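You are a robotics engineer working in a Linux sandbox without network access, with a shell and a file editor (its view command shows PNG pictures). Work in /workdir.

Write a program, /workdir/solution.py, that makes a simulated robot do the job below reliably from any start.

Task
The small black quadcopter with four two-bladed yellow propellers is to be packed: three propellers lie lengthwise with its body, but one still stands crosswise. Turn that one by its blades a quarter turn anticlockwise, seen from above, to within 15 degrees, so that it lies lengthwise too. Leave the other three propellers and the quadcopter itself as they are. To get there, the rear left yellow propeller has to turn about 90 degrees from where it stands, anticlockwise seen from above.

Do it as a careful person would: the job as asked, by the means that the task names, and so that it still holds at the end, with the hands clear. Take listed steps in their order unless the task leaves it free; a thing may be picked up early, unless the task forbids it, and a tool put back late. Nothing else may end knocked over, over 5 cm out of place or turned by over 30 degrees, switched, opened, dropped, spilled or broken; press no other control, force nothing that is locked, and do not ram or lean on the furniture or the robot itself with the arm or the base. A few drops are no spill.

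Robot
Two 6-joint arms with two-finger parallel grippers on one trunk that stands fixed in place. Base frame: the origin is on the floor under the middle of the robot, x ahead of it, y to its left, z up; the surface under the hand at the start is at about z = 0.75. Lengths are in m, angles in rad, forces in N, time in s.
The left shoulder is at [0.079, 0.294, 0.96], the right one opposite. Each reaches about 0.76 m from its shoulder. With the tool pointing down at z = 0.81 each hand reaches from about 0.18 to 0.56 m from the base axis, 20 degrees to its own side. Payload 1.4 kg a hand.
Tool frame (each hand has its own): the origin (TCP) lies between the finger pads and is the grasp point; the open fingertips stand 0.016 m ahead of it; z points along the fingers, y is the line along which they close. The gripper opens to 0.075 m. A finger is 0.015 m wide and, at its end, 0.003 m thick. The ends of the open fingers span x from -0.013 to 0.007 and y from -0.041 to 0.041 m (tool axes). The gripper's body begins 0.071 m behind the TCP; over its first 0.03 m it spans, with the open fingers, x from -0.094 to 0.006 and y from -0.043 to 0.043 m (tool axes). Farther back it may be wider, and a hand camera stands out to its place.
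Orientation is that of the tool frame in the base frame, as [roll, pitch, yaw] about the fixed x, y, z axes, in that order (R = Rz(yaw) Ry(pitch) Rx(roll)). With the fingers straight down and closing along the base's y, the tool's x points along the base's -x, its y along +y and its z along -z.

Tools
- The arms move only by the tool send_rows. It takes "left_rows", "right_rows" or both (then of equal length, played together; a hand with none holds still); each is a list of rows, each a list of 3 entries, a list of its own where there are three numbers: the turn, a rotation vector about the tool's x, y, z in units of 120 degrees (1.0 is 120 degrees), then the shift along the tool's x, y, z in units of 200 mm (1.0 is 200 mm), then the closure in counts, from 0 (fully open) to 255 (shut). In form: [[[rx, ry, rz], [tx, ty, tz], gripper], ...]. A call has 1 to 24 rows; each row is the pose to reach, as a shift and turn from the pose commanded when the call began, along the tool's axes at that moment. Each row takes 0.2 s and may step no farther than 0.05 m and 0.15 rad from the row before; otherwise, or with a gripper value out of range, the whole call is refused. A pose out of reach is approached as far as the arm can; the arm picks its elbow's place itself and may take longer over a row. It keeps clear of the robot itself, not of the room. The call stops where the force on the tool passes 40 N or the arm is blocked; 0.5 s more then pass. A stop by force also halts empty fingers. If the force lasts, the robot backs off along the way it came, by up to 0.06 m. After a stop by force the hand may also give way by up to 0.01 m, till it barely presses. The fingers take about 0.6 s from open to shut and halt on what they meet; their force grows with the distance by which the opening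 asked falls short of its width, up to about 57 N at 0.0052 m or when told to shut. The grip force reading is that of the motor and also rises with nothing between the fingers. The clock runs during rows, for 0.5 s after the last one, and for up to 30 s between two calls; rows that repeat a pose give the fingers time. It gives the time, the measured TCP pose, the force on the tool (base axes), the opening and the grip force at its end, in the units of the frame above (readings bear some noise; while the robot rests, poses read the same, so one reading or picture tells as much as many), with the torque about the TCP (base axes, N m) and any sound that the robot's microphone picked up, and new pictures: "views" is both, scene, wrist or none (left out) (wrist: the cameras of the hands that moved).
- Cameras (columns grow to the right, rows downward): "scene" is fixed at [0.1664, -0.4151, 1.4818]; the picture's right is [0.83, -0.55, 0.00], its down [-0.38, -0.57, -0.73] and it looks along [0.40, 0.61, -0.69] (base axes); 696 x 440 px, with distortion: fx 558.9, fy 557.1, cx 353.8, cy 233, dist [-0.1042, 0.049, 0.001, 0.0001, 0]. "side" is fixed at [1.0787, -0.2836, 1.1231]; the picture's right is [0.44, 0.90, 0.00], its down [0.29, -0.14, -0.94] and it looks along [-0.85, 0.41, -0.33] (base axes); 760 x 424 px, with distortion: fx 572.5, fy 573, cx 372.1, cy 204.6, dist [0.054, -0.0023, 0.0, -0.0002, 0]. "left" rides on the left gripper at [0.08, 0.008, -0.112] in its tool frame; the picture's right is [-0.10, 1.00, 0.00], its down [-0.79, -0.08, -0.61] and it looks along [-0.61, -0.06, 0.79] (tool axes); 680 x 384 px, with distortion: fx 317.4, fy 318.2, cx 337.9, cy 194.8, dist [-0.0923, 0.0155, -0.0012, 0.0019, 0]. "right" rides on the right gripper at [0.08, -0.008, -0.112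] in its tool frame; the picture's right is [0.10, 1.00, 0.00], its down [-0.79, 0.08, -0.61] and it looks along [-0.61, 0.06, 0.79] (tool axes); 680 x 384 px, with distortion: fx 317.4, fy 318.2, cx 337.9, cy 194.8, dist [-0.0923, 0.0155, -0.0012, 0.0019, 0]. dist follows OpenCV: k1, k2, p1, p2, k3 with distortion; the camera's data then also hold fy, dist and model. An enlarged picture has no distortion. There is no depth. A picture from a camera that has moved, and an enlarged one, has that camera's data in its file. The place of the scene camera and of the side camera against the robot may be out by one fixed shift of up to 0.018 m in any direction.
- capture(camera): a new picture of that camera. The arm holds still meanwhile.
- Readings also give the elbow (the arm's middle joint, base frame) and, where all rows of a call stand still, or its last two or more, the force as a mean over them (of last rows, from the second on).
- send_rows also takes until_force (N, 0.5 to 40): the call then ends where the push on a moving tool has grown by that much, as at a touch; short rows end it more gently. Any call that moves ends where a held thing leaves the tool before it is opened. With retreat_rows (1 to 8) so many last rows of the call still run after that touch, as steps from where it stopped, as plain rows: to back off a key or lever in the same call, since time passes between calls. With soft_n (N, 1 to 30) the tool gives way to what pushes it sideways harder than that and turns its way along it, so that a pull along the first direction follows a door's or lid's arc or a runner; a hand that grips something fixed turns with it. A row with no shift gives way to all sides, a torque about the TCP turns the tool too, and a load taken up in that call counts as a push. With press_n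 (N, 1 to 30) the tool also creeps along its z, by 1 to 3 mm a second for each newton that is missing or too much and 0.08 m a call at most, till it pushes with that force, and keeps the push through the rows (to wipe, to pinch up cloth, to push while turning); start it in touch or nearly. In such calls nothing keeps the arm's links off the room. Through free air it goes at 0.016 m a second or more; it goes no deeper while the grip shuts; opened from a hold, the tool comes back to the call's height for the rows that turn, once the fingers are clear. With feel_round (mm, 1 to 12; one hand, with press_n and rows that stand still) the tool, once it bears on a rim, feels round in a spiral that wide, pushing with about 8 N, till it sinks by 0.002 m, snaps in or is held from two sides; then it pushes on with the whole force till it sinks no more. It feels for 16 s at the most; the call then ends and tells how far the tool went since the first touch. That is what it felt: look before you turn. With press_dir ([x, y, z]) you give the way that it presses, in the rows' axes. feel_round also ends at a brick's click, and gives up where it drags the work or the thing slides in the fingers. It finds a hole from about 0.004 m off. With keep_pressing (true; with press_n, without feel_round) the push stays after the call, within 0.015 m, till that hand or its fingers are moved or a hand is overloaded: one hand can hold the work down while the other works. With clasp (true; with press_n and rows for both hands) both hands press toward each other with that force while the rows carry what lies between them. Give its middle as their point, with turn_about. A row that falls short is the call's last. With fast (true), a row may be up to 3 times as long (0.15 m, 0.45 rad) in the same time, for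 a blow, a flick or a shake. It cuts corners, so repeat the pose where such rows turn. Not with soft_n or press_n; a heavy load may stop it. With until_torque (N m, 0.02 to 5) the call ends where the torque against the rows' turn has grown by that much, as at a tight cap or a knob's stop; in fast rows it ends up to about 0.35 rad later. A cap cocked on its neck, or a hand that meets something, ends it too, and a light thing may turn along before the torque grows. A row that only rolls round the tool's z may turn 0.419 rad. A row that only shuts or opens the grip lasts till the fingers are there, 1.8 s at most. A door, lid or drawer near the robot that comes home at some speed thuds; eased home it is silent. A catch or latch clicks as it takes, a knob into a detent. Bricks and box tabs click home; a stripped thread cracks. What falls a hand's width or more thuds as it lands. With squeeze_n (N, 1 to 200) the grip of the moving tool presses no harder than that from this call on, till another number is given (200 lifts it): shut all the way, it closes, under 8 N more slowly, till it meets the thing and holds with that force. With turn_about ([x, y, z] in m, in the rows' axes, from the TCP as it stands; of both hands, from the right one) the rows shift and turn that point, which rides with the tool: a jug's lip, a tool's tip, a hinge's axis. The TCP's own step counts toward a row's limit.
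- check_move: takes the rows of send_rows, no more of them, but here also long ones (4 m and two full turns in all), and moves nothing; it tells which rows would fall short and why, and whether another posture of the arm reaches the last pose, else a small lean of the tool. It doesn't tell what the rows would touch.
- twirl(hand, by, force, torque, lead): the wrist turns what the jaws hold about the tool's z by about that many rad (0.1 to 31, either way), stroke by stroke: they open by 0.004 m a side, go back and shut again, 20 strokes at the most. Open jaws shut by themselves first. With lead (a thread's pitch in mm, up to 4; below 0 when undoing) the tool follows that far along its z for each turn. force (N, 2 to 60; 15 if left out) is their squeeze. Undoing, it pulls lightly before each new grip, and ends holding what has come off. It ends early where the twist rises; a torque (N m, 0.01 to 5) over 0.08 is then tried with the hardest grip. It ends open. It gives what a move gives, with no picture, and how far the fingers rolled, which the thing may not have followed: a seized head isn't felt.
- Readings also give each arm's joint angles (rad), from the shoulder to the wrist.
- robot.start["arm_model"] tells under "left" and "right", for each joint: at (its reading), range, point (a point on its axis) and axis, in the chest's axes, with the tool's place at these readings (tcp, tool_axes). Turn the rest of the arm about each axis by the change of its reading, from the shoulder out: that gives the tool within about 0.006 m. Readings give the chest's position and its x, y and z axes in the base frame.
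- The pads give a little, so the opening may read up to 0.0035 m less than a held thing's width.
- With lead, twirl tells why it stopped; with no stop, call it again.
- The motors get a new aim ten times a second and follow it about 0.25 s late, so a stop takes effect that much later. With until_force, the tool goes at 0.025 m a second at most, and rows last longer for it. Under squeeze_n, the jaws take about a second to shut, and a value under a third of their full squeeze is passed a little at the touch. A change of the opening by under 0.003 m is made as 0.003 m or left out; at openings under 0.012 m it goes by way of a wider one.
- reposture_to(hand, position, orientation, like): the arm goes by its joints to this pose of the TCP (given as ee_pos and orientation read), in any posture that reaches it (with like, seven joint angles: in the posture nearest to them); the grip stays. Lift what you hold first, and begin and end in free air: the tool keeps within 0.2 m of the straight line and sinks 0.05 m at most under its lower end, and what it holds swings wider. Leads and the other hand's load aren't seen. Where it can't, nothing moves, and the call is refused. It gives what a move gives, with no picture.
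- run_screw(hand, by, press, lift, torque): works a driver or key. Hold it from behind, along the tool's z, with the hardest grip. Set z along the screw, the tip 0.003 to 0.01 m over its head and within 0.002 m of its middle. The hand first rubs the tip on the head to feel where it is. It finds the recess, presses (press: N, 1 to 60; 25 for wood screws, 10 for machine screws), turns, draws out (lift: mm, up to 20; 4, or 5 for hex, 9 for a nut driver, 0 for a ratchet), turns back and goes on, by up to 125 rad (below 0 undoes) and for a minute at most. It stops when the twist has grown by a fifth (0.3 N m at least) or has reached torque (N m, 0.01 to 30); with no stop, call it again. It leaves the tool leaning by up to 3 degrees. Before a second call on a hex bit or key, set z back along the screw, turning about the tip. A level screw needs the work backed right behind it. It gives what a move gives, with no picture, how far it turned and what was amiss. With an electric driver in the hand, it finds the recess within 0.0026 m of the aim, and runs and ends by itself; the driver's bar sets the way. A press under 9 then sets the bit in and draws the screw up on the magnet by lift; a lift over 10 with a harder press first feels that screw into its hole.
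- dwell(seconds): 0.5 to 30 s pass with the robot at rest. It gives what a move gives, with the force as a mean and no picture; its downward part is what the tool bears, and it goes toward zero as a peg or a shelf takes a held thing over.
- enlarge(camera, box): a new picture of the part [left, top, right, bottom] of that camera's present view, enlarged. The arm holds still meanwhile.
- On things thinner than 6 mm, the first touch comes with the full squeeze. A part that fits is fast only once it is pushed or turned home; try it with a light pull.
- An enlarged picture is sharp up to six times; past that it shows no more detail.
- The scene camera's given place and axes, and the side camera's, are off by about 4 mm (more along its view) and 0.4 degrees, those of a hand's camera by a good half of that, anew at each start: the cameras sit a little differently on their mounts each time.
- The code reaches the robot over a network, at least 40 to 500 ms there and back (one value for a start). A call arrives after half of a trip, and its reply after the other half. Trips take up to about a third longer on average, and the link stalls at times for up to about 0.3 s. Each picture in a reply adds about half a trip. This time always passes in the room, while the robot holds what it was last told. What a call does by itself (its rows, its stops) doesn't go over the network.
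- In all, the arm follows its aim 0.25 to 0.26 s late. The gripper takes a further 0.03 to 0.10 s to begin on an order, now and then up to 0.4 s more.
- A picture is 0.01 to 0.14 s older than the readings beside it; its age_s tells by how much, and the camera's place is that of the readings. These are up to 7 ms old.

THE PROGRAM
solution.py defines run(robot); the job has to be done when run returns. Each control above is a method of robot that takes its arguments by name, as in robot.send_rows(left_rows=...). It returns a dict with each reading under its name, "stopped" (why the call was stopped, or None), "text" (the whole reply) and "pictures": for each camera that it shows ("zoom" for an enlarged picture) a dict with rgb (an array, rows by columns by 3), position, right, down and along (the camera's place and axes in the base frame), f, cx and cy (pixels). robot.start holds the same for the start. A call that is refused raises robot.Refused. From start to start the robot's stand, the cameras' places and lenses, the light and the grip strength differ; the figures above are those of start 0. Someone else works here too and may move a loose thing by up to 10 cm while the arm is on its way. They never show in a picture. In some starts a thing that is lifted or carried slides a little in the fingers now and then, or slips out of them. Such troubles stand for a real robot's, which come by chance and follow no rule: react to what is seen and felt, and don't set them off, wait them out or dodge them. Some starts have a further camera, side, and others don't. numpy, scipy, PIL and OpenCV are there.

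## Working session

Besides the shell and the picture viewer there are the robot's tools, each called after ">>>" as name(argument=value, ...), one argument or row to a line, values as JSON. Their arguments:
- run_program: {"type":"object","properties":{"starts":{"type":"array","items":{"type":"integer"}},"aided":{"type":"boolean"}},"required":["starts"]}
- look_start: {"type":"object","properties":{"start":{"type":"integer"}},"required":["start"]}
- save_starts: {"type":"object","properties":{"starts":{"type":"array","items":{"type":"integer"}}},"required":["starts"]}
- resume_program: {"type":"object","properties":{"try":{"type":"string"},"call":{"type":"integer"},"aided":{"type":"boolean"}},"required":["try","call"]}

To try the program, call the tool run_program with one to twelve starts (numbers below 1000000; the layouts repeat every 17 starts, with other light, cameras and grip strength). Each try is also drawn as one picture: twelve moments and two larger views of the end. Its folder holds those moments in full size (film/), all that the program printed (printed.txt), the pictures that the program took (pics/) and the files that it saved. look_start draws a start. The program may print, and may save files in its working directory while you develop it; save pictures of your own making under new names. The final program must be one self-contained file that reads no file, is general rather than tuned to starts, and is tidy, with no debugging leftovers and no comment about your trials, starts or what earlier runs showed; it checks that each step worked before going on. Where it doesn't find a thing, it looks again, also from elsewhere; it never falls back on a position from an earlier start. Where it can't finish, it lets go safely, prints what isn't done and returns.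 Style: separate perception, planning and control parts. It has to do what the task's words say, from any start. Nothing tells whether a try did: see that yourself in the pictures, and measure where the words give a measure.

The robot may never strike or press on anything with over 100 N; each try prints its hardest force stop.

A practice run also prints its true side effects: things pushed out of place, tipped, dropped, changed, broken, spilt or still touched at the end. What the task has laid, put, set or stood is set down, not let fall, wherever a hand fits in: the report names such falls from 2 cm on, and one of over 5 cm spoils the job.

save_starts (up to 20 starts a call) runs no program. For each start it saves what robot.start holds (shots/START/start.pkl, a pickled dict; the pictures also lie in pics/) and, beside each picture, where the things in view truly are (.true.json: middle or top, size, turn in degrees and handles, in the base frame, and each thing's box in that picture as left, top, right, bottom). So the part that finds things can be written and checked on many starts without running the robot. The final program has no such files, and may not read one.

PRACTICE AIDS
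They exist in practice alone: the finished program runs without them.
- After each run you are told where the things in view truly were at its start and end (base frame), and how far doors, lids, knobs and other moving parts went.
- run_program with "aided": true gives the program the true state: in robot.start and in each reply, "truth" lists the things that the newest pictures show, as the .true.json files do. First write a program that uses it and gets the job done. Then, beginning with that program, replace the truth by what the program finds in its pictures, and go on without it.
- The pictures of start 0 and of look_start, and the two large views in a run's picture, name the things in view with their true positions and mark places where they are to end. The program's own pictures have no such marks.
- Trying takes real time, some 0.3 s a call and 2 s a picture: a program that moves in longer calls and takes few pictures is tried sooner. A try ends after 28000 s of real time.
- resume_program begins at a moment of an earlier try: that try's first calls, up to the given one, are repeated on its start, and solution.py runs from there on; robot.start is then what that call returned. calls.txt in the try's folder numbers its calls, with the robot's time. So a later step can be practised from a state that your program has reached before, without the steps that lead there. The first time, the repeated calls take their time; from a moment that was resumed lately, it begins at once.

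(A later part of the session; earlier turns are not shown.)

View /tmp/first.png

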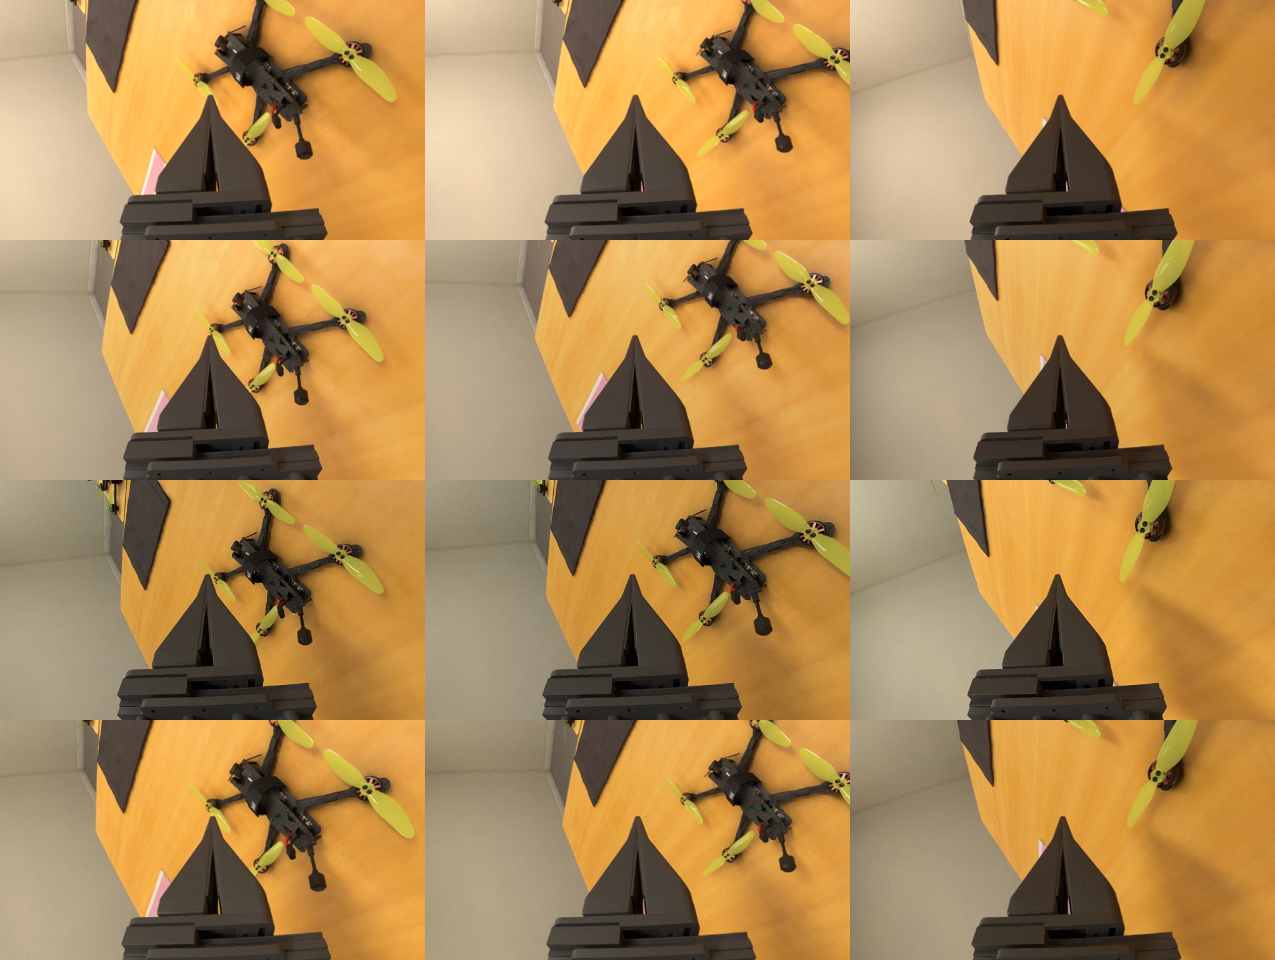

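```bash
cd /workdir; cmp solution.py /tmp/solution_017.py && cmp solution.py runs/019_start700018/solution.py && echo "identical to the tested file"; grep -nE "open\(|pickle|truth|imwrite|DBG|fault" solution.py
```

```text
identical to the tested file
```

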